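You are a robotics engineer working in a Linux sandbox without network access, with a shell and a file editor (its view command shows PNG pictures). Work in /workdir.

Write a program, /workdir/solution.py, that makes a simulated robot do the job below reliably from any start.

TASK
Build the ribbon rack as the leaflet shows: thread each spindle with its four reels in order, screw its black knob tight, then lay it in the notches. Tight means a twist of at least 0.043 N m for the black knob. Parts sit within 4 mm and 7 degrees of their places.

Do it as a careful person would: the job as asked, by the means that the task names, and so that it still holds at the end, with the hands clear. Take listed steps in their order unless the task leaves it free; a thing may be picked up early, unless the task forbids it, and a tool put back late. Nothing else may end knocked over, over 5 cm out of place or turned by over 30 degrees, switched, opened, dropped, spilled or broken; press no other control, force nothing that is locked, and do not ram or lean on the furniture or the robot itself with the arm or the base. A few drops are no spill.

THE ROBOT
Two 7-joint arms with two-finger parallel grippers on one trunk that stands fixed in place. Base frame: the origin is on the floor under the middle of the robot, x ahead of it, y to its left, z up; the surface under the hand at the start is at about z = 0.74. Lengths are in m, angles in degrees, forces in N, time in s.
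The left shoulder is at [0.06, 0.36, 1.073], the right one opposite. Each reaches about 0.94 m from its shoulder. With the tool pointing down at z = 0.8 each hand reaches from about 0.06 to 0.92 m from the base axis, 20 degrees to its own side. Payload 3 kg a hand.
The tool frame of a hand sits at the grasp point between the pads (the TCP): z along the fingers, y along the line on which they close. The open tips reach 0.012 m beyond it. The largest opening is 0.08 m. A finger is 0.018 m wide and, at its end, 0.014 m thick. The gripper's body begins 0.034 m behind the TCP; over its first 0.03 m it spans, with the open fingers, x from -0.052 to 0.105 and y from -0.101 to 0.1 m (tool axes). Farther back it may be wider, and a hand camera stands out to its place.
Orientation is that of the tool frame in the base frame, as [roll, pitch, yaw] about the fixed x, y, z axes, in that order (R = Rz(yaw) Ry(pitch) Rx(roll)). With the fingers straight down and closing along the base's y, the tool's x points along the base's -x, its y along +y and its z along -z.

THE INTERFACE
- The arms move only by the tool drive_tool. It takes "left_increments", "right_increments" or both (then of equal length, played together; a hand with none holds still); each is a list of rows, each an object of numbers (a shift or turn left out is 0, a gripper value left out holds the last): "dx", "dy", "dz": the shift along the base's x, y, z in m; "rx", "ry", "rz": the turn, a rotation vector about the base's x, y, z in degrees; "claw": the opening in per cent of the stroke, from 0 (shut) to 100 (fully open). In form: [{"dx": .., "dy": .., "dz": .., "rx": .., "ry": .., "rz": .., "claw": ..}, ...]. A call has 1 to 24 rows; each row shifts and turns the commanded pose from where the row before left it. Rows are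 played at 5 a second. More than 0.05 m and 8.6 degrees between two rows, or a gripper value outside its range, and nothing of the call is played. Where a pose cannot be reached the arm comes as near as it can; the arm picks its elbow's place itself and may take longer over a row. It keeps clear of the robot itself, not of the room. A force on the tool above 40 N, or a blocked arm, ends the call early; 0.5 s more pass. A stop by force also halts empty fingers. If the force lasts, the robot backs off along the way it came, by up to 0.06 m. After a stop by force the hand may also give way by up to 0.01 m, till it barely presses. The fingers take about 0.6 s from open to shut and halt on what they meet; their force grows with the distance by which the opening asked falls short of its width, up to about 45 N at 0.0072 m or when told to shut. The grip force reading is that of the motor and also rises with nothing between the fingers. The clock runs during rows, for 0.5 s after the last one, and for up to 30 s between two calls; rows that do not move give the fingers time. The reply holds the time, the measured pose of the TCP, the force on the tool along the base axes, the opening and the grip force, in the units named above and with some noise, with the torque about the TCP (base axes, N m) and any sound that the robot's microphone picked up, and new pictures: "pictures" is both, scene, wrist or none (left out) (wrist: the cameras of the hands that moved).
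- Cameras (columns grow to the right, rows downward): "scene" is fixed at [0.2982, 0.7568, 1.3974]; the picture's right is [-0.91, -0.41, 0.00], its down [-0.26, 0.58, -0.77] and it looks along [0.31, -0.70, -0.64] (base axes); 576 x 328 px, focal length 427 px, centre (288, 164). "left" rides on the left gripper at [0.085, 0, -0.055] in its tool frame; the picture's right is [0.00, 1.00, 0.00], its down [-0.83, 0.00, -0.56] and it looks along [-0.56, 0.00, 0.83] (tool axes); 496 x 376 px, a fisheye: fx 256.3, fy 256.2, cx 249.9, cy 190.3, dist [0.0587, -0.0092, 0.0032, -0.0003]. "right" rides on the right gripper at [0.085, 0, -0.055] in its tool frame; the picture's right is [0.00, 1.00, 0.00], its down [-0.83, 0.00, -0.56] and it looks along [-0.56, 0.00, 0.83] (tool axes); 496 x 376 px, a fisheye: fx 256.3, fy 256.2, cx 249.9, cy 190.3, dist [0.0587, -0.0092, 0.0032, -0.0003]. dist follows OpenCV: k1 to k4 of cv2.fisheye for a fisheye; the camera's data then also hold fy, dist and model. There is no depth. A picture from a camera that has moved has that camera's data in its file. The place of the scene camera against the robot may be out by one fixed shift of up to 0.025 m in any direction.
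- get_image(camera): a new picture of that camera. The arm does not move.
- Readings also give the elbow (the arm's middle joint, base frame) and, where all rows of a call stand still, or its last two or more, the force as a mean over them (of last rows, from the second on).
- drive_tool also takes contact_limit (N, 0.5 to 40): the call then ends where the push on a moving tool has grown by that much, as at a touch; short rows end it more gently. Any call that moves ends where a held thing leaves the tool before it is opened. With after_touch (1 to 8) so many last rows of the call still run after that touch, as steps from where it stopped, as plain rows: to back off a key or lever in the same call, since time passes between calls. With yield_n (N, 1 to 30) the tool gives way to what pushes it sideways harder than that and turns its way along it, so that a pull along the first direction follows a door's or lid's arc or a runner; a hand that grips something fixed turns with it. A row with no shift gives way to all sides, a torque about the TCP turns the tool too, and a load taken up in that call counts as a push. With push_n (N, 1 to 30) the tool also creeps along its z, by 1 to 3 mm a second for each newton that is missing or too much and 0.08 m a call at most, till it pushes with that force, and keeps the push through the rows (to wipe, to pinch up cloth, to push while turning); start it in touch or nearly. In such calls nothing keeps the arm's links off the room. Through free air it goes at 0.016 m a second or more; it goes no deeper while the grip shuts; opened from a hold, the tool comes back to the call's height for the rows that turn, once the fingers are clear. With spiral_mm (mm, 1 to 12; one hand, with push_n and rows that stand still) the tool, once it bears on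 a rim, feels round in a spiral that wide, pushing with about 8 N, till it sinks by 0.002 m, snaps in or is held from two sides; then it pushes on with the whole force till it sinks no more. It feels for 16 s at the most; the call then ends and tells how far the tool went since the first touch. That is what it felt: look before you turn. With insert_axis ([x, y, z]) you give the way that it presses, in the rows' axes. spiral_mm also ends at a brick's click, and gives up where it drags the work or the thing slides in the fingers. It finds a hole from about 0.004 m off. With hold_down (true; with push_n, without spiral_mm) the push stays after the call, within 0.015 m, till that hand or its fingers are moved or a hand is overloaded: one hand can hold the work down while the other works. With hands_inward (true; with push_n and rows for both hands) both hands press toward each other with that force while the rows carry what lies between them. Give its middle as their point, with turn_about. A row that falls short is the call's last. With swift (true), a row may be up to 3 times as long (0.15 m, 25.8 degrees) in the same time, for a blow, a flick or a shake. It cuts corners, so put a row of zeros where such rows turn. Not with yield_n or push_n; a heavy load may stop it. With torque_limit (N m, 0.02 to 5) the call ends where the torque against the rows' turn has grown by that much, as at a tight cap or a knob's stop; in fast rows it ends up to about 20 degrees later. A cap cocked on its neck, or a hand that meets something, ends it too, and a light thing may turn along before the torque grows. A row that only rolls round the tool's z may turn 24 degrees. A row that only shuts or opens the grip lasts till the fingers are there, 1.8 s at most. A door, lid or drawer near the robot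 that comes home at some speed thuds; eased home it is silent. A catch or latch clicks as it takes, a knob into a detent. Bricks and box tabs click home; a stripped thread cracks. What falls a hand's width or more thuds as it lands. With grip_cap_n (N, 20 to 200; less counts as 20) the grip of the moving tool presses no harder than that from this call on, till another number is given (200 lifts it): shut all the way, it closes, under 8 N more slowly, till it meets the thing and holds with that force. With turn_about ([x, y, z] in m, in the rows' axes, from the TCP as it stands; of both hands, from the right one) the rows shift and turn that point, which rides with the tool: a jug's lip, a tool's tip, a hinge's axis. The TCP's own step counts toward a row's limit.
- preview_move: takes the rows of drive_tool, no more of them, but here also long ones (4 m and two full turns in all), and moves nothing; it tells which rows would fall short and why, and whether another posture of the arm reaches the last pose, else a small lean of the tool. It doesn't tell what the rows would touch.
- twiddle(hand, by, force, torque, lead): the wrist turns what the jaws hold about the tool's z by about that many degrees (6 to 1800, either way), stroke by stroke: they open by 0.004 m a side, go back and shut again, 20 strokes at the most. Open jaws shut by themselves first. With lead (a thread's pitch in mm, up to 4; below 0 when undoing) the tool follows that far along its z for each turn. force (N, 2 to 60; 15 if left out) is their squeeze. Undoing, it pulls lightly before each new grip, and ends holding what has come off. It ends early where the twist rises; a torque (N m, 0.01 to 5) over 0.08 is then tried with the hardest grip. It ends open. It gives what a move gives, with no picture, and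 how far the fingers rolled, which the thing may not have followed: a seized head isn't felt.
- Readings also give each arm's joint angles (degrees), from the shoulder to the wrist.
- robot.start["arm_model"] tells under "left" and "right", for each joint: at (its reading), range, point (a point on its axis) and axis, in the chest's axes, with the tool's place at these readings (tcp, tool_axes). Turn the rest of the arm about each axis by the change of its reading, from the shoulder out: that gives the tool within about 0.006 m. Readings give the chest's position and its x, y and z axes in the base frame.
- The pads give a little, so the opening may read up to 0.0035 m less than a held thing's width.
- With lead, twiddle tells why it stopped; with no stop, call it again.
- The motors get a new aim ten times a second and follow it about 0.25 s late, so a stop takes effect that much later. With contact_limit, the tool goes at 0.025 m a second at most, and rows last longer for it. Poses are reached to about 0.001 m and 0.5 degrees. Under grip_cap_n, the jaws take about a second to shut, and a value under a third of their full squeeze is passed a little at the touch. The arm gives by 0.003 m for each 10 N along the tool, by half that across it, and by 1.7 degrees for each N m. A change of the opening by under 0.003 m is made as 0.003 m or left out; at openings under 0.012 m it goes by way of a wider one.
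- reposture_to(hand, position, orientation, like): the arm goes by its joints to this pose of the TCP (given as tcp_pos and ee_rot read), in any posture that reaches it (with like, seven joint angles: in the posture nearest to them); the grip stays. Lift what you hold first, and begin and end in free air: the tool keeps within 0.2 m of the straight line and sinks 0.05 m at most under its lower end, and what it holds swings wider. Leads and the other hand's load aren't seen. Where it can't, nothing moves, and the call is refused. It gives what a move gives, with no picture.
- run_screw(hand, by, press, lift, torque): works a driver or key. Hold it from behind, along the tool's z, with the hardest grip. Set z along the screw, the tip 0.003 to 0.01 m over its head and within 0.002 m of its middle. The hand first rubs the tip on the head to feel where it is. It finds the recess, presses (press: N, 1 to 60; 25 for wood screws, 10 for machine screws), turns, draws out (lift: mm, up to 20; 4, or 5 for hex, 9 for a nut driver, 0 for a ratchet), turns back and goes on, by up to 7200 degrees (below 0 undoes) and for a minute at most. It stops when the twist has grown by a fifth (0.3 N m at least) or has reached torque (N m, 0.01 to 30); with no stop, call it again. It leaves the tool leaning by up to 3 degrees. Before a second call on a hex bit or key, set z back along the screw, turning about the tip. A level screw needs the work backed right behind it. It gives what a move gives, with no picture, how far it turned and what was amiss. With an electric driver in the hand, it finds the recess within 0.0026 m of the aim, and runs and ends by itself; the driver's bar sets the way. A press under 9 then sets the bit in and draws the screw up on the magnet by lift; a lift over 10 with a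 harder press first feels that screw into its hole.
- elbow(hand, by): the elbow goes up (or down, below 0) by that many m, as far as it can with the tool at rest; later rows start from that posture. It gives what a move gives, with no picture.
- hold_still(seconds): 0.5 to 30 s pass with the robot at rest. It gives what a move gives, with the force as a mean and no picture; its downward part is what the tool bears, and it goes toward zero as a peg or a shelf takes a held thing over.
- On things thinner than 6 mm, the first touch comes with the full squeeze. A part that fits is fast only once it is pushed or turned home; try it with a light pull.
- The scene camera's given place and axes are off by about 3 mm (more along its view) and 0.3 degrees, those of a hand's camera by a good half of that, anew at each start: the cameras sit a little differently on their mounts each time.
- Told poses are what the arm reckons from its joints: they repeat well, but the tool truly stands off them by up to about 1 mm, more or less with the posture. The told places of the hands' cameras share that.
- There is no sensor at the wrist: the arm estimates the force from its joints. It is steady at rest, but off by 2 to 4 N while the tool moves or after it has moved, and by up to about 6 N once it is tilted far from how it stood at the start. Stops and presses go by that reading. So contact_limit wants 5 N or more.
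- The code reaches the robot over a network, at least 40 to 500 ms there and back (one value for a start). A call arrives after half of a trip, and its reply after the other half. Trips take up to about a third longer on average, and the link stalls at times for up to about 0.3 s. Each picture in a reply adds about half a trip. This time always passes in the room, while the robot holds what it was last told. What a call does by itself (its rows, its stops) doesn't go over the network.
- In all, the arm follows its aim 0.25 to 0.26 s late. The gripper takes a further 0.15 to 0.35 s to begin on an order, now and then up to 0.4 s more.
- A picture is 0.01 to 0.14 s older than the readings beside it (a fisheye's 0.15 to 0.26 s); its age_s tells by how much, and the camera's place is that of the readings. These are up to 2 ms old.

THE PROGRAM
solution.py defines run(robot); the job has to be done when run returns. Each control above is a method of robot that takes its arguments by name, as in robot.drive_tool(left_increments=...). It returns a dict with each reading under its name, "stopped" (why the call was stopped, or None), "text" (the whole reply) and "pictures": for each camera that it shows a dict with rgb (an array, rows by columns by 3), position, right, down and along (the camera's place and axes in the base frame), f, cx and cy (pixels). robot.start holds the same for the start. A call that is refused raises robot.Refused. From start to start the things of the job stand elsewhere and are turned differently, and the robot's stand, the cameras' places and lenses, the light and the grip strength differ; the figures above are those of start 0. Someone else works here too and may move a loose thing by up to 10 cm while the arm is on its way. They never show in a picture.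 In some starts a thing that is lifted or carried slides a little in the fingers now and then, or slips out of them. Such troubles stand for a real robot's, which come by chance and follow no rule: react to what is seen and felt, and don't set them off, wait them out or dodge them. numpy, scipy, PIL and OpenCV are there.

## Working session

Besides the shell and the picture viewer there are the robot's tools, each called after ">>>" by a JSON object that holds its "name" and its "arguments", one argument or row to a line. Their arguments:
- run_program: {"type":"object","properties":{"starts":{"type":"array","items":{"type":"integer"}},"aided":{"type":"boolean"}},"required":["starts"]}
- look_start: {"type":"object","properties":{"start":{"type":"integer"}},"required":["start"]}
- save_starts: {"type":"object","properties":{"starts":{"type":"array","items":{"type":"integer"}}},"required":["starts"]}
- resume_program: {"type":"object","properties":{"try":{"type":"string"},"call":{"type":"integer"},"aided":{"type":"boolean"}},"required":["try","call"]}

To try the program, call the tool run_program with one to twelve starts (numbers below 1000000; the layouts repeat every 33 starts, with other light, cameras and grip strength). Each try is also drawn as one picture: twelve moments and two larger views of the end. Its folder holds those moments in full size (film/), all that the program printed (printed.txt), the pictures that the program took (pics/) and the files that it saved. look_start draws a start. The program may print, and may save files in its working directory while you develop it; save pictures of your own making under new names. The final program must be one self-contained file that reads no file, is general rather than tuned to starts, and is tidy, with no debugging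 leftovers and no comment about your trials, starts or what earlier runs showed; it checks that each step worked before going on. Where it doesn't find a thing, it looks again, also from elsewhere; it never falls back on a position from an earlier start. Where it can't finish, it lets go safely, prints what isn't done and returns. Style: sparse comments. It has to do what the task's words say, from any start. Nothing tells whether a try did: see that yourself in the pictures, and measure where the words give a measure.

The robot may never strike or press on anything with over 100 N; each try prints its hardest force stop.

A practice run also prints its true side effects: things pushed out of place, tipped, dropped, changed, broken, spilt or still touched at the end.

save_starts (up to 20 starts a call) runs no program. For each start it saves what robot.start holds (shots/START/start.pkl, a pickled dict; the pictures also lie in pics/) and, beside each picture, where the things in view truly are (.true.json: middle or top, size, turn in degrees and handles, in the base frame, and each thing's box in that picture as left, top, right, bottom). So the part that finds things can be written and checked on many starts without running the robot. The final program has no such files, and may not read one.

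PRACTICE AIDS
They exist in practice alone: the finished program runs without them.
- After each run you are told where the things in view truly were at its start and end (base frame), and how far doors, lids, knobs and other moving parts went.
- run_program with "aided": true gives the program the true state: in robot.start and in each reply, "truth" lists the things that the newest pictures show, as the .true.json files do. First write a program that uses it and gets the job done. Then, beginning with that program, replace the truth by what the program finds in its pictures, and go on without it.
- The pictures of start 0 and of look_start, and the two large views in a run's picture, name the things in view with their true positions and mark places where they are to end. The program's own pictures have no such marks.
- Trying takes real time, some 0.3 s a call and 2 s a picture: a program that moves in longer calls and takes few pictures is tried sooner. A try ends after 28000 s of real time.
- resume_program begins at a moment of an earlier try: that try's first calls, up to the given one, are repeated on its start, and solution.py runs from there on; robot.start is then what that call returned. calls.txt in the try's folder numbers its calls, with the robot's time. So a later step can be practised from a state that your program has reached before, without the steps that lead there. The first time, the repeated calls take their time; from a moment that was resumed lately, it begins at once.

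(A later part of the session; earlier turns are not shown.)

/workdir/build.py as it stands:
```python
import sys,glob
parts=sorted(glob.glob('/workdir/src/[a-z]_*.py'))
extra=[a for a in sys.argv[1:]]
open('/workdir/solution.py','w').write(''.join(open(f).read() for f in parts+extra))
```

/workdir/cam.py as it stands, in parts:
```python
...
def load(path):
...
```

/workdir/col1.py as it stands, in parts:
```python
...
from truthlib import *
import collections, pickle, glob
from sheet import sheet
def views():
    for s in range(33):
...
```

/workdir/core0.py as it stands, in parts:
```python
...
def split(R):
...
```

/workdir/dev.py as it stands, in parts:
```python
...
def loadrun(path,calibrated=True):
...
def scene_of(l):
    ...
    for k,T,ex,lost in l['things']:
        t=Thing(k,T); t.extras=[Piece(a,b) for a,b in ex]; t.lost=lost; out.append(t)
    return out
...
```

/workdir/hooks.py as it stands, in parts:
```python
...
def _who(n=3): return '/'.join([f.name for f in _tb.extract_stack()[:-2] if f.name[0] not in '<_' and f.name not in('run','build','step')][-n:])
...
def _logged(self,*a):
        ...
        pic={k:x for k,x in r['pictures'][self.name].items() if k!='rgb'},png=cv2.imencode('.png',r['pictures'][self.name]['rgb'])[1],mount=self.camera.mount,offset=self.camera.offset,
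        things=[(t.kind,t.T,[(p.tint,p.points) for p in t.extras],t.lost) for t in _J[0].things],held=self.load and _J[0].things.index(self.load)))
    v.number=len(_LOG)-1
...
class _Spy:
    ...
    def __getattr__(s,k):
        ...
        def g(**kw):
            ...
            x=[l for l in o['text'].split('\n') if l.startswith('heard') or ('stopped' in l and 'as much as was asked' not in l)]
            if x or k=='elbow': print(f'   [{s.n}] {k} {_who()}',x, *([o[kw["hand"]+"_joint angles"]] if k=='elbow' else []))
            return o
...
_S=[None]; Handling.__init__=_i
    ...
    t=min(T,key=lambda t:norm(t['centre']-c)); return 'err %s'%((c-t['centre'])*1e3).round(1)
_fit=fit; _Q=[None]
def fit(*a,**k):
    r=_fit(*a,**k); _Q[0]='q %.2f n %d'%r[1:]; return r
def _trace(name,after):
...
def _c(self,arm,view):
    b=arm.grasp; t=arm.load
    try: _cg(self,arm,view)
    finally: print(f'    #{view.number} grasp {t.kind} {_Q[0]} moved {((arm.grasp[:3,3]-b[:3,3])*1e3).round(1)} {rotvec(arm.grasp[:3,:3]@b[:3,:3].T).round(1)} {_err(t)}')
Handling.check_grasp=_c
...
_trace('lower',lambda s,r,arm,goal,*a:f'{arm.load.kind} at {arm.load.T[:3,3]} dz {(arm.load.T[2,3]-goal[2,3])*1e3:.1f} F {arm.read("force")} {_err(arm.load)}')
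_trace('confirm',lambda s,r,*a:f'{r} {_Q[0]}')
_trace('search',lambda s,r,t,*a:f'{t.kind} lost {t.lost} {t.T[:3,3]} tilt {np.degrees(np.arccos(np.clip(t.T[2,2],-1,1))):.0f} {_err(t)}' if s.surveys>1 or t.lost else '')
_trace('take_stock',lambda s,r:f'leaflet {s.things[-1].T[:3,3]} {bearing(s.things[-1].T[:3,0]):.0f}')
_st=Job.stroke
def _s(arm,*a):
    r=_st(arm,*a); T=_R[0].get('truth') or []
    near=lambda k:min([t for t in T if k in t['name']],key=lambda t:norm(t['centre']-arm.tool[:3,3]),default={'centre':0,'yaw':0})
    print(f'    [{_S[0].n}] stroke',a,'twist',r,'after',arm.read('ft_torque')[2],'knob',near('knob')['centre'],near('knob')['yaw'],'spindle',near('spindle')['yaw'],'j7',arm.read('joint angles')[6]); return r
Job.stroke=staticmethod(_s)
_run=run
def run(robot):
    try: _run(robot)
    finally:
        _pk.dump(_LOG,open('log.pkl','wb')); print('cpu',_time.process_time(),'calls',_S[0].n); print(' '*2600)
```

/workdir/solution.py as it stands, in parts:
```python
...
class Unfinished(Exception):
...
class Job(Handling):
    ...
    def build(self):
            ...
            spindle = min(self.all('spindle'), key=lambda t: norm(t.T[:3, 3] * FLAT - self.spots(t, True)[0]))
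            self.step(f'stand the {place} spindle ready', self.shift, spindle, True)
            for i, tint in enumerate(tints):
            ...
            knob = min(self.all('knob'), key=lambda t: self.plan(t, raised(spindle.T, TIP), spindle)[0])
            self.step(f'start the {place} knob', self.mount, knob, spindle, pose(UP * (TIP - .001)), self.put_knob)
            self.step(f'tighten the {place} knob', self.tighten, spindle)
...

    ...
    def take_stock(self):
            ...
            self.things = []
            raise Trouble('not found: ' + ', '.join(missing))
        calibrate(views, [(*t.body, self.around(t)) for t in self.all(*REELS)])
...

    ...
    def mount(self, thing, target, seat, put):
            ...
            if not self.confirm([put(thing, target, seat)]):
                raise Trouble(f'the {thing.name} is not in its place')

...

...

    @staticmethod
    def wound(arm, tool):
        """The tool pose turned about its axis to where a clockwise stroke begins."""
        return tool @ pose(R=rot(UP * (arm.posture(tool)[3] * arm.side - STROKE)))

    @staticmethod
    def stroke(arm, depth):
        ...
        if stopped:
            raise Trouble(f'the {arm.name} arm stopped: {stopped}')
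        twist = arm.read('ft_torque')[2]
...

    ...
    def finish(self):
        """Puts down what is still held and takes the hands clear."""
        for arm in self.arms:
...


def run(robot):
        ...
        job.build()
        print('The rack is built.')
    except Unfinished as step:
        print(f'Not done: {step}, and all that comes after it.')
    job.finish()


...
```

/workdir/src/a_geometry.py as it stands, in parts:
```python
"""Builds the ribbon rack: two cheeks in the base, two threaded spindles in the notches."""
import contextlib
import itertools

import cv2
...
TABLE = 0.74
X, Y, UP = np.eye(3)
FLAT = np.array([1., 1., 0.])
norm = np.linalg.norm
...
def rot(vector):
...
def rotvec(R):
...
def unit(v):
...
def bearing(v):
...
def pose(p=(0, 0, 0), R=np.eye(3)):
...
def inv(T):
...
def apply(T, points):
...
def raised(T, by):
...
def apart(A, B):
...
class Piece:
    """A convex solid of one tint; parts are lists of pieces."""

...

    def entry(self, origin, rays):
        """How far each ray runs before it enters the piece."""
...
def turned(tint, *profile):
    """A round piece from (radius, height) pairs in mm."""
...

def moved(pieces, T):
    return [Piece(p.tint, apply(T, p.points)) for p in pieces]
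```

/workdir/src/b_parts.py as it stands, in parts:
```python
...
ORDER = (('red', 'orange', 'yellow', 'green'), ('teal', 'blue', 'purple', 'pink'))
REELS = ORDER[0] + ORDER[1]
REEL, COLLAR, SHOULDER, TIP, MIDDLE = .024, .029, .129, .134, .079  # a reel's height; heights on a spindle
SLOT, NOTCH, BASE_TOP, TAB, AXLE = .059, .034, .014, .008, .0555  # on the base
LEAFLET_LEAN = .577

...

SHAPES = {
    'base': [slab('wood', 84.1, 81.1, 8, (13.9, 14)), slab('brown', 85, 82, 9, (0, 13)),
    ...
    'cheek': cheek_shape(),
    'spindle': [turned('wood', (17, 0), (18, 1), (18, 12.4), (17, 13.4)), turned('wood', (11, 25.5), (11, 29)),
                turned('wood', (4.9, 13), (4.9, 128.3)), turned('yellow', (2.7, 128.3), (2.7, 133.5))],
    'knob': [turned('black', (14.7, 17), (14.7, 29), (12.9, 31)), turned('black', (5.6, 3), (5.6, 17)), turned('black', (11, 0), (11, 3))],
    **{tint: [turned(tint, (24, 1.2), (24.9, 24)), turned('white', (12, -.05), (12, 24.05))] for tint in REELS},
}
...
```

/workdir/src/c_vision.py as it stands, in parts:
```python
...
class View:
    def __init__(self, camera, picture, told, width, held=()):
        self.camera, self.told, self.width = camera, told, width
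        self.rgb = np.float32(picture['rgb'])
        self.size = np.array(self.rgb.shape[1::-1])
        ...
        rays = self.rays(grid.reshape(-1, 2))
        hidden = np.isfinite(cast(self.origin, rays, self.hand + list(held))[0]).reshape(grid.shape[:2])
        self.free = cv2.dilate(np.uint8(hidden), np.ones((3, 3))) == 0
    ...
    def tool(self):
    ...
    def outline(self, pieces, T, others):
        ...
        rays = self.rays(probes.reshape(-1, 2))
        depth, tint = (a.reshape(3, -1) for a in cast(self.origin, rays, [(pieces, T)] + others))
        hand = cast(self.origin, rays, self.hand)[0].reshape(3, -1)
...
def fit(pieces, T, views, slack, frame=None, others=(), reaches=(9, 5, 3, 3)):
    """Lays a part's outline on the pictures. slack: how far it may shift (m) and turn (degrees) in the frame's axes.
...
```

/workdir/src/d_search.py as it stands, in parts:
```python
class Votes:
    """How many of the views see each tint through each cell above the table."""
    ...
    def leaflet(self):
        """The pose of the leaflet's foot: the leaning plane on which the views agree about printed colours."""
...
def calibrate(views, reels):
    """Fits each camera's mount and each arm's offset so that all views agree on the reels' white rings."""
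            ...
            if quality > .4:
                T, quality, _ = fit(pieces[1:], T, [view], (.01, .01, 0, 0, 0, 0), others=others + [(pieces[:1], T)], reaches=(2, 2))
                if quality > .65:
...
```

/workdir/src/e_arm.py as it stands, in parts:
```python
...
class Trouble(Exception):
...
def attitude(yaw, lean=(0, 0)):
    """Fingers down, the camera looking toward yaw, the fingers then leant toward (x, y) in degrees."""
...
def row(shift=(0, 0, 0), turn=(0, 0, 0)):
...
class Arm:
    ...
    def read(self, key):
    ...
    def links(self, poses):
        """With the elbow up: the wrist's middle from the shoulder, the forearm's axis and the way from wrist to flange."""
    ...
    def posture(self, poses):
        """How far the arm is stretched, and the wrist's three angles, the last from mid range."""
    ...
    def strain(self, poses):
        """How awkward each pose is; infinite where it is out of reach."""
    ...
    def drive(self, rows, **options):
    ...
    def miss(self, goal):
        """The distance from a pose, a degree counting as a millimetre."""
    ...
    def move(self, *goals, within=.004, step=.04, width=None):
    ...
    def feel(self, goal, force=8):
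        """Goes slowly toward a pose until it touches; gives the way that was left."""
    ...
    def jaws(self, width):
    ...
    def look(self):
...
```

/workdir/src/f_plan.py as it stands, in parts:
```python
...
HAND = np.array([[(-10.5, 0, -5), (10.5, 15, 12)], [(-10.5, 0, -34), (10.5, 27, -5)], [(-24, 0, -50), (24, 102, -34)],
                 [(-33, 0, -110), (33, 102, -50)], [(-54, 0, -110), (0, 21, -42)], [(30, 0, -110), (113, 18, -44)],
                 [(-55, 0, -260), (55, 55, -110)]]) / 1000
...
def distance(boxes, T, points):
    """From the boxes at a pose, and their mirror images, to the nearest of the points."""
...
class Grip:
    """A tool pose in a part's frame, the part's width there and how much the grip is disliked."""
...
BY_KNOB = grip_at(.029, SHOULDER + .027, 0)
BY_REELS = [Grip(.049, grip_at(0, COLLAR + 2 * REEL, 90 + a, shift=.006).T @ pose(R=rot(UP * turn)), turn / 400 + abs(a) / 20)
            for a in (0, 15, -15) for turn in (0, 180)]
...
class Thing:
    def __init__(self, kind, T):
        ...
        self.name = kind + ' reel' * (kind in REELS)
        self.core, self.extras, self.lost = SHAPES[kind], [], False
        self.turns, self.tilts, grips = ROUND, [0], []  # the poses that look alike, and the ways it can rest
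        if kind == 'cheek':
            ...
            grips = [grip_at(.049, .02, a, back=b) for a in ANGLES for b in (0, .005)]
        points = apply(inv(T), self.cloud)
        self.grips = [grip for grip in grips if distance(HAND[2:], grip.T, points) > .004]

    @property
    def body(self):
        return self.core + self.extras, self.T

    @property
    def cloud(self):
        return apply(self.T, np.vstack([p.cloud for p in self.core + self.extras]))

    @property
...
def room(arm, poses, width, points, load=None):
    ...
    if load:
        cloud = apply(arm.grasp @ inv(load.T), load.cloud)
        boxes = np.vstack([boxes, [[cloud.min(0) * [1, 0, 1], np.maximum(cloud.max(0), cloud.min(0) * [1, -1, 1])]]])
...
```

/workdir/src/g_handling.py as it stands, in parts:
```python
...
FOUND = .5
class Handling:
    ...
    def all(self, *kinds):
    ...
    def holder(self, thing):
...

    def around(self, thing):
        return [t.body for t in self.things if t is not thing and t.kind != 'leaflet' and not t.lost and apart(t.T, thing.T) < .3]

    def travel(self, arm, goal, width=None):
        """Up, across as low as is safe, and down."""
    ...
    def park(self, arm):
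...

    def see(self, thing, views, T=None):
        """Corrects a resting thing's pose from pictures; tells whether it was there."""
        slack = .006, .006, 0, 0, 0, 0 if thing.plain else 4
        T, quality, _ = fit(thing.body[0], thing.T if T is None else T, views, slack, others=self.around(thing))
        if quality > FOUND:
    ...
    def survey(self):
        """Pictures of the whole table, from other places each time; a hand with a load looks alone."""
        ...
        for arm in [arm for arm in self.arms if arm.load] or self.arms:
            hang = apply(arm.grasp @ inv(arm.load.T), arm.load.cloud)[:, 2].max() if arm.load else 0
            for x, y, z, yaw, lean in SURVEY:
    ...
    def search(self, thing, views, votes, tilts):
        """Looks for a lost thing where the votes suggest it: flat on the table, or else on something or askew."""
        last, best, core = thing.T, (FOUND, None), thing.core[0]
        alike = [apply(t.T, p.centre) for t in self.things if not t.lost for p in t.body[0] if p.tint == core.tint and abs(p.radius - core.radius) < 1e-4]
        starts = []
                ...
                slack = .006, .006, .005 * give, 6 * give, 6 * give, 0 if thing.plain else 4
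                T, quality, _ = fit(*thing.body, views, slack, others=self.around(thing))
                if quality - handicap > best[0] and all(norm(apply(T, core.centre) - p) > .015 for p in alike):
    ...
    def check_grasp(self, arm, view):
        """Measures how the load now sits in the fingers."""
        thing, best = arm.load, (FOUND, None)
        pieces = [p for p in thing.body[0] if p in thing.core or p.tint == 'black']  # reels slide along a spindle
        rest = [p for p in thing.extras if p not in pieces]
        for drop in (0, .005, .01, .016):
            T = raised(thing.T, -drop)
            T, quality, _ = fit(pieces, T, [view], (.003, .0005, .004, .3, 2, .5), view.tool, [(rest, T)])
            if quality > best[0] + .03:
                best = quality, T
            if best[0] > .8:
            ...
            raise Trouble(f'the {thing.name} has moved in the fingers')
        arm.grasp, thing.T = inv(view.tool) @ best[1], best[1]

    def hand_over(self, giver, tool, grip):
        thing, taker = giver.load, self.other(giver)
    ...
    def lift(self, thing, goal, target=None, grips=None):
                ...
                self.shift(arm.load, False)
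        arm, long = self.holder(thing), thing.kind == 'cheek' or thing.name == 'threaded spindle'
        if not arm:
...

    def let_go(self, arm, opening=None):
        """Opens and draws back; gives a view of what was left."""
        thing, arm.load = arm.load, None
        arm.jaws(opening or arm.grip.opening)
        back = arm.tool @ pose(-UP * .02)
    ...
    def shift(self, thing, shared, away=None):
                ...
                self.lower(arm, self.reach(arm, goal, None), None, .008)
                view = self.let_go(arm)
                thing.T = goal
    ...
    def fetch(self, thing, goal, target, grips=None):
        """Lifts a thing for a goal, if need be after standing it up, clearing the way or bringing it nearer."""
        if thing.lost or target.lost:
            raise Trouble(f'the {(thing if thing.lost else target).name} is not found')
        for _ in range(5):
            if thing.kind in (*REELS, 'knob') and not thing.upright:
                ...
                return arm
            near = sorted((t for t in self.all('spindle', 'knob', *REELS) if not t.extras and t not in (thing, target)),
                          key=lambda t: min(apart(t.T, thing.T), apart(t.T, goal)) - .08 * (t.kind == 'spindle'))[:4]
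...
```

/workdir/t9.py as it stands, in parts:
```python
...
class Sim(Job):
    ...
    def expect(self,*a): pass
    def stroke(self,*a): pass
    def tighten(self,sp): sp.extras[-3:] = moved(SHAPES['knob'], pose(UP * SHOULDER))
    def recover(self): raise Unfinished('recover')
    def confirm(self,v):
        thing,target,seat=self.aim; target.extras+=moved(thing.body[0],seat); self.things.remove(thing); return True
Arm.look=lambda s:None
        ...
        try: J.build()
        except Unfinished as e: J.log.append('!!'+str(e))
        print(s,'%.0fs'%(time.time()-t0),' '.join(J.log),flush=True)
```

```bash
cd /workdir
python3 - <<'E'
def edit(p,*pairs):
    s=open(p).read()
    for a,b in pairs:
        assert s.count(a)==1,(p,a,s.count(a))
        s=s.replace(a,b)
    open(p,'w').write(s)
edit('src/a_geometry.py',
("import contextlib\n","import contextlib\nimport copy\n"),
("""    def entry(self, origin, rays):""","""    def moved(self, T):
        piece, normals = copy.copy(self), self.planes[:, :3] @ T[:3, :3].T
        piece.points, piece.centre, piece.cloud = (apply(T, p) for p in (self.points, self.centre, self.cloud))
        piece.planes = np.c_[normals, self.planes[:, 3] - normals @ T[:3, 3]]
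        return piece

    def entry(self, origin, rays):"""),
("""

def moved(pieces, T):
    return [Piece(p.tint, apply(T, p.points)) for p in pieces]
""",""),
('"""A convex solid of one tint; parts are lists of pieces."""','"""A convex solid of one tint; shapes are lists of pieces. Pieces tinted like the table only hide others."""'))
edit('src/b_parts.py',
("""    'spindle': [turned('wood', (17, 0), (18, 1), (18, 12.4), (17, 13.4)), turned('wood', (11, 25.5), (11, 29)),""",
"""    'spindle': [turned('wood', (16.8, 0), (17.8, 1), (17.8, 13.4)), turned('wood', (11, 26), (11, 29)),"""),
("(12.9, 31)), turned('black', (5.6, 3), (5.6, 17))","(12.8, 31)), turned('black', (5.8, 3), (5.8, 17))"),
("""    **{tint: [turned(tint, (24, 1.2), (24.9, 24)), turned('white', (12, -.05), (12, 24.05))] for tint in REELS},""",
"""    **{tint: reel_shape(tint) for tint in REELS},"""),
("""SHAPES = {""","""def reel_shape(tint):
    return [turned(tint, (23.5, 1.1), (23.5, 22.9)), *(turned(tint, (24.9, z), (24.9, z + .1)) for z in (0, 23.9)),
            *(turned('table', (25, z), (25, z + 1.1)) for z in (.05, 22.85)), turned('white', (12, -.05), (12, 24.05))]


SHAPES = {"""),
("LEAFLET_LEAN = .577","SPREAD = 0, .002, .002, .004, 0  # how the reels and the knob sit along a level spindle\nLEAFLET_LEAN = .577"))
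edit('src/c_vision.py',
("""        self.camera, self.told, self.width = camera, told, width
""","""        self.camera, self.told, self.width, self.held = camera, told, width, list(held)
"""),
("self.hand + list(held))","self.hand + self.held)"),
("[(pieces, T)] + others))","[(pieces, T)] + others + self.held))"))
edit('src/d_search.py',
("fit(pieces[1:], T, [view], (.01, .01, 0, 0, 0, 0), others=others + [(pieces[:1], T)]","fit(pieces[-1:], T, [view], (.01, .01, 0, 0, 0, 0), others=others + [(pieces[:-1], T)]"))
edit('src/e_arm.py',("> .25:\n            with","> .4:\n            with"))
edit('src/f_plan.py',
("""        self.core, self.extras, self.lost = SHAPES[kind], [], False
""","""        self.core, self.parts, self.lost = SHAPES[kind], {}, False  # parts: the things mounted on it, with their seats
"""),
("""        points = apply(inv(T), self.cloud)
        self.grips = [grip for grip in grips if distance(HAND[2:], grip.T, points) > .004]

    @property
    def body(self):
        return self.core + self.extras, self.T

    @property
    def cloud(self):
        return apply(self.T, np.vstack([p.cloud for p in self.core + self.extras]))
""","""        self.grips = [grip for grip in grips if distance(HAND[2:], grip.T, self.points) > .004]

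    @property
    def pieces(self):
        pieces, level = list(self.core), self.kind == 'spindle' and abs(self.T[2, 2]) < .5
        for (part, seat), slide in zip(self.parts.items(), SPREAD):
            pieces += [p.moved(raised(seat, slide * level)) for p in part.pieces]
        return pieces

    @property
    def body(self):
        return self.pieces, self.T

    @property
    def points(self):
        return np.vstack([p.cloud for p in self.pieces if p.tint != 'white' and (p.tint != 'table' or p is self.core[0])])

    @property
    def cloud(self):
        return apply(self.T, self.points)
"""),
("for p in self.core + self.extras]))\n        return pose(UP","for p in self.pieces]))\n        return pose(UP"),
("apply(arm.grasp @ inv(load.T), load.cloud)","apply(arm.grasp, load.points)"))
edit('src/g_handling.py',
("""        return [t.body for t in self.things if t is not thing and t.kind != 'leaflet' and not t.lost and apart(t.T, thing.T) < .3]""",
"""        others = [t for t in self.things if t is not thing and t.kind != 'leaflet' and not t.lost and not self.holder(t)]
        return [t.body for t in others if apart(t.T, thing.T) < .3]"""),
("""    def see(self, thing, views, T=None):""","""    def see(self, thing, views):"""),
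("fit(thing.body[0], thing.T if T is None else T, views,","fit(*thing.body, views,"),
("apply(arm.grasp @ inv(arm.load.T), arm.load.cloud)","apply(arm.grasp, arm.load.points)"),
("for p in t.body[0] if p.tint == core.tint and abs(p.radius - core.radius) < 1e-4]","for p in t.pieces if p.points.shape == core.points.shape and p.tint == core.tint]"),
("""        thing, best = arm.load, (FOUND, None)
        pieces = [p for p in thing.body[0] if p in thing.core or p.tint == 'black']  # reels slide along a spindle
        rest = [p for p in thing.extras if p not in pieces]
        for drop in (0, .005, .01, .016):
            T = raised(thing.T, -drop)
            T, quality, _ = fit(pieces, T, [view], (.003, .0005, .004, .3, 2, .5), view.tool, [(rest, T)])
            if quality > best[0] + .03:
""","""        thing, best, view.held = arm.load, (.42, None), []
        for drop, slide in itertools.product((0, .005, .01, .016), (0, -.003, .003) if thing.parts else (0,)):
            T = raised(thing.T, -drop) @ pose(UP * slide)
            T, quality, _ = fit(thing.pieces, T, [view], (.003, .0005, .004, .3, 2, .5), view.tool, self.around(thing))
            if quality > best[0] + .03:
"""),
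("""        arm.grasp, thing.T = inv(view.tool) @ best[1], best[1]
""","""        arm.grasp, thing.T = inv(view.tool) @ best[1], best[1]
        view.held = [thing.body]
"""),
("""thing.kind == 'cheek' or thing.name == 'threaded spindle'""","""thing.kind == 'cheek' or BY_KNOB in thing.grips"""),
("""    def let_go(self, arm, opening=None):
        \"\"\"Opens and draws back; gives a view of what was left.\"\"\"
        thing, arm.load = arm.load, None
""","""    @staticmethod
    def let_go(arm, thing, opening=None):
        \"\"\"Opens and draws back; gives a view of what was left.\"\"\"
        arm.load = None
"""),
("view = self.let_go(arm)","view = self.let_go(arm, thing)"),
("if not t.extras and t not in","if not t.parts and t not in"))
E
cat > src/h_job.py <<'E'


# ---------------------------------------------------------------- the job

SLOTS = [pose((side * SLOT, 0, BASE_TOP - TAB)) for side in (-1, 1)]
NOTCHES = [pose((-MIDDLE, side * NOTCH, AXLE), rot(Y * 90)) for side in (-1, 1)]
STROKE = 142  # degrees each way from the middle of the wrist's range
PITCH = .001
PRESS = .006  # aiming this far into the knob presses with about 10 N, at which the table holds about 0.1 N m


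class Job(Handling):
    def __init__(self, robot):
        super().__init__(robot)
        self.mounts = []  # (thing, target, seat, method) in the leaflet's order

    @property
    def left_to_do(self):
        return [m for m in self.mounts if m[0] not in m[1].parts]

    def build(self):
        """Works through the mounts, looking everything over after any trouble; tells whether the rack is done."""
        troubles, shaken = collections.Counter(), False
        while max(troubles.values(), default=0) < 7:
            try:
                if shaken:
                    self.draw_back()
                    if self.mounts:
                        self.look_over(self.survey())
                shaken = False
                if not self.mounts:
                    self.take_stock()
                    self.arrange()
                elif self.left_to_do:
                    thing, target, seat, method = self.left_to_do[0]
                    if thing.lost or target.lost:
                        raise Trouble(f'the {(thing if thing.lost else target).name} is not to be found')
                    if not self.confirm(thing, target, seat, [method(thing, target, seat)]):
                        raise Trouble(f'the {thing.name} is not in its place')
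                else:
                    self.inspect()
                    return True
            except Trouble as trouble:
                print(f'Trouble: {trouble}.')
                troubles[len(self.left_to_do)] += 1
                shaken = True
        return False

    # ---- knowing where things are

    def take_stock(self):
        self.things = []
        views = self.survey()
        votes = Votes(views)
        self.things = [Thing(kind, pose(UP * TABLE)) for kind in ('base', 'block', 'spindle', 'spindle', *REELS, 'knob', 'knob')]
        block = self.all('block')[0]
        block.parts = {Thing('cheek', pose()): pose((x, 0, .0078)) for x in (-.027, .027)}
        for thing in self.things:
            thing.lost = True
        for thing in self.things:
            self.search(thing, views, votes, [0])
        if any(t.lost for t in self.things):
            raise Trouble('not found: ' + ', '.join(t.name for t in self.things if t.lost))
        calibrate(views, [(*t.body, self.around(t)) for t in self.all(*REELS)])
        for thing in self.things:
            self.see(thing, views)
        for cheek in list(block.parts):
            self.detach(cheek, block, False)
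        self.things.append(Thing('leaflet', votes.leaflet()))

    def arrange(self):
        """Settles which of the like parts goes where, the easiest first."""
        base, cheeks = self.all('base')[0], self.all('cheek')
        costs = {(cheek, i): min(self.plan(cheek, base.T @ SLOTS[i], base)[0], 99) for cheek in cheeks for i in (0, 1)}
        pairs = min((list(zip(cheeks, order)) for order in ((0, 1), (1, 0))), key=lambda both: sum(map(costs.get, both)))
        self.mounts = [(cheek, base, SLOTS[i], self.put_cheek) for cheek, i in sorted(pairs, key=costs.get)]
        spindles = sorted(self.all('spindle'), key=lambda t: abs(t.T[1, 3]))
        knobs = sorted(self.all('knob'), key=lambda t: self.plan(t, None)[0])
        for place, spindle, tints, knob, notches in zip(('front', 'back'), spindles, ORDER, knobs, NOTCHES):
            spindle.name, knob.name = f'{place} spindle', f'{place} knob'
            self.mounts += [(self.all(tint)[0], spindle, pose(UP * (COLLAR + i * REEL)), self.put_reel) for i, tint in enumerate(tints)]
            self.mounts += [(knob, spindle, pose(UP * (TIP - PITCH)), self.put_knob), (spindle, base, notches, self.put_spindle)]

    def detach(self, part, target, lost):
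        part.T, part.lost = target.T @ target.parts.pop(part), lost
        self.things.append(part)

    def seated(self, thing, target, seat, views):
        """Whether the pictures show a thing on its seat."""
        others = [(target.core, target.T)] + [(t.pieces, target.T @ T) for t, T in target.parts.items() if t is not thing]
        last, thing.T = thing.T, target.T @ seat
        T, quality, _ = fit(*thing.body, views, (.002, .002, .001, .5, .5, .5), others=others + self.around(target, thing))
        thing.T = last
        return quality > .45 and apart(T, target.T @ seat) < .004

    def confirm(self, thing, target, seat, views):
        """A thing that is seen on its seat counts as a part of its target from then on."""
        if target.lost or not self.seated(thing, target, seat, views):
            return False
        thing.T, target.parts[thing] = target.T @ seat, seat
        self.things.remove(thing)
        return True

    def draw_back(self):
        for arm in self.arms:
            if not arm.load and arm.miss(arm.home) > .02:
                arm.jaws(min(arm.width + .012, .08))
                arm.move(arm.tool @ pose(-UP * .06), within=.03, step=.02)
                self.park(arm)

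    def look_over(self, views):
        """Finds anew whatever is not where it was."""
        votes, base = Votes(views), self.all('base')[0]
        resting = [t for t in self.things if t.kind != 'leaflet' and not self.holder(t)]
        for thing in resting:
            thing.lost = thing.lost or not self.see(thing, views)
        for target in [t for t in resting if t.lost and (t is base or t.parts)]:
            self.search(target, views, votes, target.tilts if BY_KNOB in target.grips else [0])
        if not any(arm.load for arm in self.arms):
            for target in resting:
                for part, seat in list(target.parts.items()):
                    if not target.lost and not self.seated(part, target, seat, views) if target is base else target.lost and BY_KNOB not in target.grips:
                        self.detach(part, target, True)
        for thing, target, seat, _ in self.left_to_do[:1]:
            if not self.holder(thing):
                self.confirm(thing, target, seat, views)
        for thing in self.things:
            if thing.lost:
                self.search(thing, views, votes, thing.tilts)

    def inspect(self):
        base, views = self.all('base')[0], []
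        arm = min(self.arms, key=lambda arm: norm(base.T[:3, 3] - arm.shoulder))
        for turn in (-70, 0, 70):
            yaw = bearing(base.T[:3, 3] - arm.shoulder) - 40 * arm.side + turn
            self.travel(arm, pose(base.T[:3, 3] + UP * .2 - unit((base.T[:3, 3] - arm.shoulder) * FLAT) * .07, attitude(yaw)), .08)
            views.append(arm.look())
        if not self.see(base, views) or not all(self.seated(part, base, seat, views) for part, seat in base.parts.items()):
            raise Trouble('the rack does not look right')

    # ---- the steps; each gives a view of its result

    def put_cheek(self, cheek, base, seat):
        arm = self.fetch(cheek, base.T @ seat, base)
        self.lower(arm, self.reach(arm, base.T @ seat, base), base, TAB + .005)
        return self.let_go(arm, cheek)

    def put_reel(self, reel, spindle, seat):
        if not spindle.parts:
            self.shift(spindle, True)
        release = max(seat[2, 3] + .003, TIP - .049)  # the tip stays clear of the palm
        arm = self.fetch(reel, raised(spindle.T, release), spindle)
        self.lower(arm, self.reach(arm, raised(spindle.T, release), spindle), spindle, TIP + .006 - release, 0)
        self.expect(spindle, arm.look())
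        return self.let_go(arm, reel)

    def put_knob(self, knob, spindle, seat):
        if self.holder(knob) and self.holder(knob).grasp[2, 2] > -.99:
            self.shift(knob, True)
        goal = raised(spindle.T, TIP)
        arm = self.fetch(knob, goal, spindle, [grip for grip in knob.grips if grip.T[2, 2] < -.99])
        self.lower(arm, self.wound(arm, goal @ inv(arm.grasp)) @ arm.grasp, spindle, .006)
        self.expect(spindle, arm.look())
        arm.load = None
        self.stroke(arm, PRESS - .002)
        return self.let_go(arm, knob)

    def put_spindle(self, spindle, base, seat):
        if BY_KNOB not in spindle.grips:
            self.tighten(spindle)
            spindle.grips, spindle.tilts = [BY_KNOB] + BY_REELS, [0, 90]
        arm = self.fetch(spindle, base.T @ seat, base)
        self.lower(arm, self.reach(arm, base.T @ seat, base), base, .043)
        return self.let_go(arm, spindle, .055)

    @staticmethod
    def wound(arm, tool):
        """The tool pose turned about its axis to where a clockwise stroke begins."""
        return tool @ pose(R=rot(UP * (arm.posture(tool)[3] * arm.side - STROKE)))

    @staticmethod
    def stroke(arm, depth):
        """Presses the knob down, so that the table holds the spindle, and turns it."""
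        start = arm.tool
        arm.drive([row(-UP * depth / 2)] * 2 + [row()])
        shift, turn = (start[:3, 3] - arm.tool[:3, 3]) * FLAT, rotvec(start[:3, :3] @ arm.tool[:3, :3].T) * FLAT
        rows = [row(-UP * PITCH * 15 / 360, -UP * 15)] * round(2 * STROKE / 15)
        stopped = arm.drive([row(shift, turn), row()] + rows + [row()])
        if stopped:
            raise Trouble(f'the {arm.name} arm stopped: {stopped}')
        arm.drive([row(UP * depth - shift, -turn), row()])

    def knob_height(self, spindle, view):
        """Measures the spindle and how far its knob still stands off the shoulder."""
        knob = next(t for t in spindle.parts if t.kind == 'knob')
        self.expect(spindle, view)
        reels = [p for p in spindle.pieces if p.tint != 'black']
        T, quality, _ = fit(knob.core, spindle.T @ spindle.parts[knob], [view], (.0002, .0002, .003, 0, 0, 0), others=[(reels, spindle.T)])
        if quality < .4:
            self.detach(knob, spindle, True)
            raise Trouble(f'the {knob.name} is not on its spindle')
        height = np.clip(T[2, 3] - spindle.T[2, 3], SHOULDER, TIP)
        spindle.parts[knob] = pose(UP * height)
        return height - SHOULDER

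    def tighten(self, spindle):
        """Turns until the knob is down, then three strokes more, in which the spindle slips on the table like a clutch."""
        grip, extra = BY_KNOB, 0
        arm = min(self.arms, key=lambda arm: arm.strain(self.wound(arm, spindle.T @ grip.T)) + .5 * (arm.miss(arm.home) < .02))
        self.travel(arm, raised(self.wound(arm, spindle.T @ grip.T), .04), grip.opening)
        for _ in range(14):
            extra += self.knob_height(spindle, arm.look()) < .0012
            if extra > 3:
                return
            self.close_on(arm, spindle, Grip(grip.girth, inv(spindle.T) @ self.wound(arm, spindle.T @ grip.T)))
            self.stroke(arm, PRESS)
            arm.jaws(grip.opening)
            arm.move(self.wound(arm, arm.tool))
        raise Trouble(f'the knob of the {spindle.name} does not run down')

    def finish(self):
        """Puts down what is still held and takes the hands clear."""
        for arm in self.arms:
            with contextlib.suppress(Trouble):
                if arm.load:
                    self.shift(arm.load, False)
        for arm in self.arms:
            with contextlib.suppress(Trouble):
                if arm.load:
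                    arm.feel(raised(arm.tool, TABLE + .012 - arm.tool[2, 3]))
                    self.let_go(arm, arm.load)
        with contextlib.suppress(Trouble):
            self.draw_back()


def run(robot):
    job = Job(robot)
    done = job.build()
    job.finish()
    if done:
        print('The rack is built.')
    else:
        missing = [f'the {thing.name} is not on the {target.name}' for thing, target, _, _ in job.left_to_do]
        print('Not done:', '; '.join(missing) or ('the rack failed its last check' if job.mounts else 'the parts were not found'))
E
python3 - <<'E'
def edit(p,*pairs):
    s=open(p).read()
    for a,b in pairs:
        assert s.count(a)==1,(p,a,s.count(a))
        s=s.replace(a,b)
    open(p,'w').write(s)
edit('/workdir/src/a_geometry.py',("import contextlib\n","import collections\nimport contextlib\n"))
edit('/workdir/src/g_handling.py',("""    def around(self, thing):
        others = [t for t in self.things if t is not thing and""","""    def around(self, thing, but=None):
        others = [t for t in self.things if t not in (thing, but) and"""),
("""        if thing.lost or target.lost:
            raise Trouble(f'the {(thing if thing.lost else target).name} is not found')
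""",""))
edit('/workdir/hooks.py',("[(p.tint,p.points) for p in t.extras]","[(p.tint,p.points) for p in t.pieces[len(t.core):]]"),
("_trace('confirm',lambda s,r,*a:f'{r} {_Q[0]}')","_trace('seated',lambda s,r,t,*a:f'{t.kind} {r} {_Q[0]}')\n_trace('knob_height',lambda s,r,*a:f'{r*1e3:.2f} {_Q[0]}')"),
("'twist',r,'after',arm.read('ft_torque')[2],",""),
("if x or k=='elbow': print(f'   [{s.n}] {k} {_who()}',x, *([o[kw[\"hand\"]+\"_joint angles\"]] if k=='elbow' else []))",
"if x: print(f'   [{s.n}] {k} {_who()}',x)"),
("_st=Job.stroke","""_le=Arm.lift_elbow
def _sw(a):
    w,e=unit(a.links(a.tool)[0]),a.read('elbow')-a.shoulder
    return np.degrees(np.arcsin(unit(e-w*(e@w))@unit(np.cross(UP,w))))
def _l(a):
    b=_sw(a); n=_S[0].n; _le(a)
    if _S[0].n>n: print(f'    [{n}] elbow {b:.0f} -> {_sw(a):.0f}')
Arm.lift_elbow=_l
_st=Job.stroke"""),
("def _s(arm,*a):\n    r=_st(arm,*a);","def _s(arm,*a):\n    F=[]; d=arm.drive\n    def dd(*b,**k):\n        o=d(*b,**k); F.append(float(arm.read('force')[2])); return o\n    arm.drive=dd\n    try: r=_st(arm,*a)\n    finally: del arm.drive\n    a=F;"))
edit('/workdir/dev.py',("t.extras=[Piece(a,b) for a,b in ex]","t.core=t.core+[Piece(a,b) for a,b in ex]"))
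edit('/workdir/t9.py',("def tighten(self,sp): sp.extras[-3:] = moved(SHAPES['knob'], pose(UP * SHOULDER))","def tighten(self,sp): pass\n    def inspect(self): pass"),
("def recover(self): raise Unfinished('recover')","def draw_back(self): raise KeyError('recover')"),
("""    def confirm(self,v):
        thing,target,seat=self.aim; target.extras+=moved(thing.body[0],seat); self.things.remove(thing); return True""","    def seated(self,*a): return True"),
("except Unfinished","except KeyError"))
E
cat > ed.py <<'E'
def edit(p,*pairs):
    p='/workdir/'+p; s=open(p).read()
    for a,b in pairs:
        assert s.count(a)==1,(p,a,s.count(a))
        s=s.replace(a,b)
    open(p,'w').write(s)
E
python3 build.py hooks.py; OMP_NUM_THREADS=1 timeout 40 python3 t9.py 0 0 | head -3
python3 - <<'E'
from dev import *
L,_=loadrun('015_start0'); sp=Thing('spindle',pose())
sp.parts={Thing(t,pose()):pose(UP*(COLLAR+i*REEL)) for i,t in enumerate(ORDER[0])}; kn=Thing('knob',pose()); sp.parts[kn]=pose(UP*(TIP-.001))
class R: pass
from truthlib import start
r=R(); r.start=start(0); J=Job(r); J.things=[sp]
for n in range(70,79):
    sp.T=[t for t in scene_of(L[n]) if t.kind=='spindle' and t.T[1,3]<.1][0].T
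    t0=time.time(); print(n,J.knob_height(sp,L[n]['view'])*1e3, max(5.1-(n-69)*285/360,0),time.time()-t0)
E
```

```text
0 4s cheeL(9) cheeL spinL >0.66,-0.03 redR oranR/10° @R/10° yellL greeL/10° @L/10° knobL spinR pass @L[0.5] spinL >0.67,0.04 tealR blueR purpL/10° @L/10° pinkR knobL spinR pass @L[0.5]
2 3s cheeL(10) cheeL[0.3] @L[0.3] redR/20° @R/20° oranR yellR greeR knobL spinL pass @R[0.5] spinL >0.64,-0.11 tealR blueR purpR pinkL knobL spinL pass @R[0.5]
4 5s cheeL(9) cheeL spinR >0.63,-0.08 redL oranR yellR greeL/10° @L/10° knobL spinR pass @L[0.5] spinL >0.64,-0.03 tealR blueR purpL pinkL knobL spinR pass @L[0.5]
70 4.337759246810791 4.308333333333333 0.1345822811126709
71 3.6025481306919405 3.5166666666666666 0.14317989349365234
72 2.7218052962152406 2.7249999999999996 0.15152430534362793
73 1.8311840219529252 1.9333333333333331 0.1558678150177002
74 1.2457431356817095 1.1416666666666662 0.15256619453430176
75 0.19093672342740398 0.34999999999999964 0.16112804412841797
76 0.0 0 0.14295125007629395
77 0.0 0 0.1512293815612793
78 0.0 0 0.12507200241088867Traceback (most recent call last):
  File "/workdir/t9.py", line 43, in <module>
    print(s,'%.0fs'%(time.time()-t0),' '.join(J.log),flush=True)
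    ~~~~~^^^^^^^^^^^^^^^^^^^^^^^^^^^^^^^^^^^^^^^^^^^^^^^^^^^^^^^
BrokenPipeError: [Errno 32] Broken pipe
Exception ignored on flushing sys.stdout:
BrokenPipeError: [Errno 32] Broken pipe
```

```bash
cd /workdir && python3 - <<'E'
from ed import edit
edit('src/h_job.py',("arm.look()) < .0012\n            if extra > 3:","arm.look()) < .0008\n            if extra > 2:"),("then three strokes more","then two strokes more"))
E
cat > rep.py <<'E'
import sys,re,glob,numpy as np
# compact report of a run: rep.py NNN
for d in sorted(glob.glob(f'/workdir/runs/{sys.argv[1]}_start*'),key=lambda d:int(d.split('start')[1])):
    try: Ls=[l.rstrip() for l in open(d+'/printed.txt') if l.strip()]
    except FileNotFoundError: continue
    print('==',d.split('/')[-1])
    for i,l in enumerate(Ls):
        q=re.search(r' q (\d\.\d\d)',l); e=re.search(r'err \[(.*)\]',l); m=re.search(r'moved \[(.*?)\]',l); dz=re.search(r'dz (\S+)',l)
        big=lambda x,t: x and np.abs(np.array(x.group(1).split(),float)).max()>t
        odd=(q and float(q.group(1))<.58 and not 'grasp' in l) or big(e,2.6) or big(m,3.9) or (dz and abs(float(dz.group(1)))>2)
        if odd or not l.lstrip().startswith(('[','#')) or 'heard' in l or 'stopped' in l or ' search ' in l: print(l.strip()[:190])
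E
python3 - <<'E'
import sys; sys.path.insert(0,'/workdir')
from ed import edit
edit('hooks.py',("""    finally: print(f'    #{view.number} grasp {t.kind} {_Q[0]} moved""","""    finally: print(f'    #{view.number} grasp {t.kind} q {max(_QQ[n0:]):.2f} moved"""),("b=arm.grasp; t=arm.load","b=arm.grasp; t=arm.load; n0=len(_QQ)"),
("_fit=fit; _Q=[None]","_fit=fit; _Q=[None]; _QQ=[]"),("r[1:]; return r","r[1:]; _QQ.append(r[1]); return r"),("print(' '*2600)","print(' '*3000)"))
edit('rep.py',("and not 'grasp' in l",""))
E
python3 build.py hooks.py
```

```text
(no output)
```

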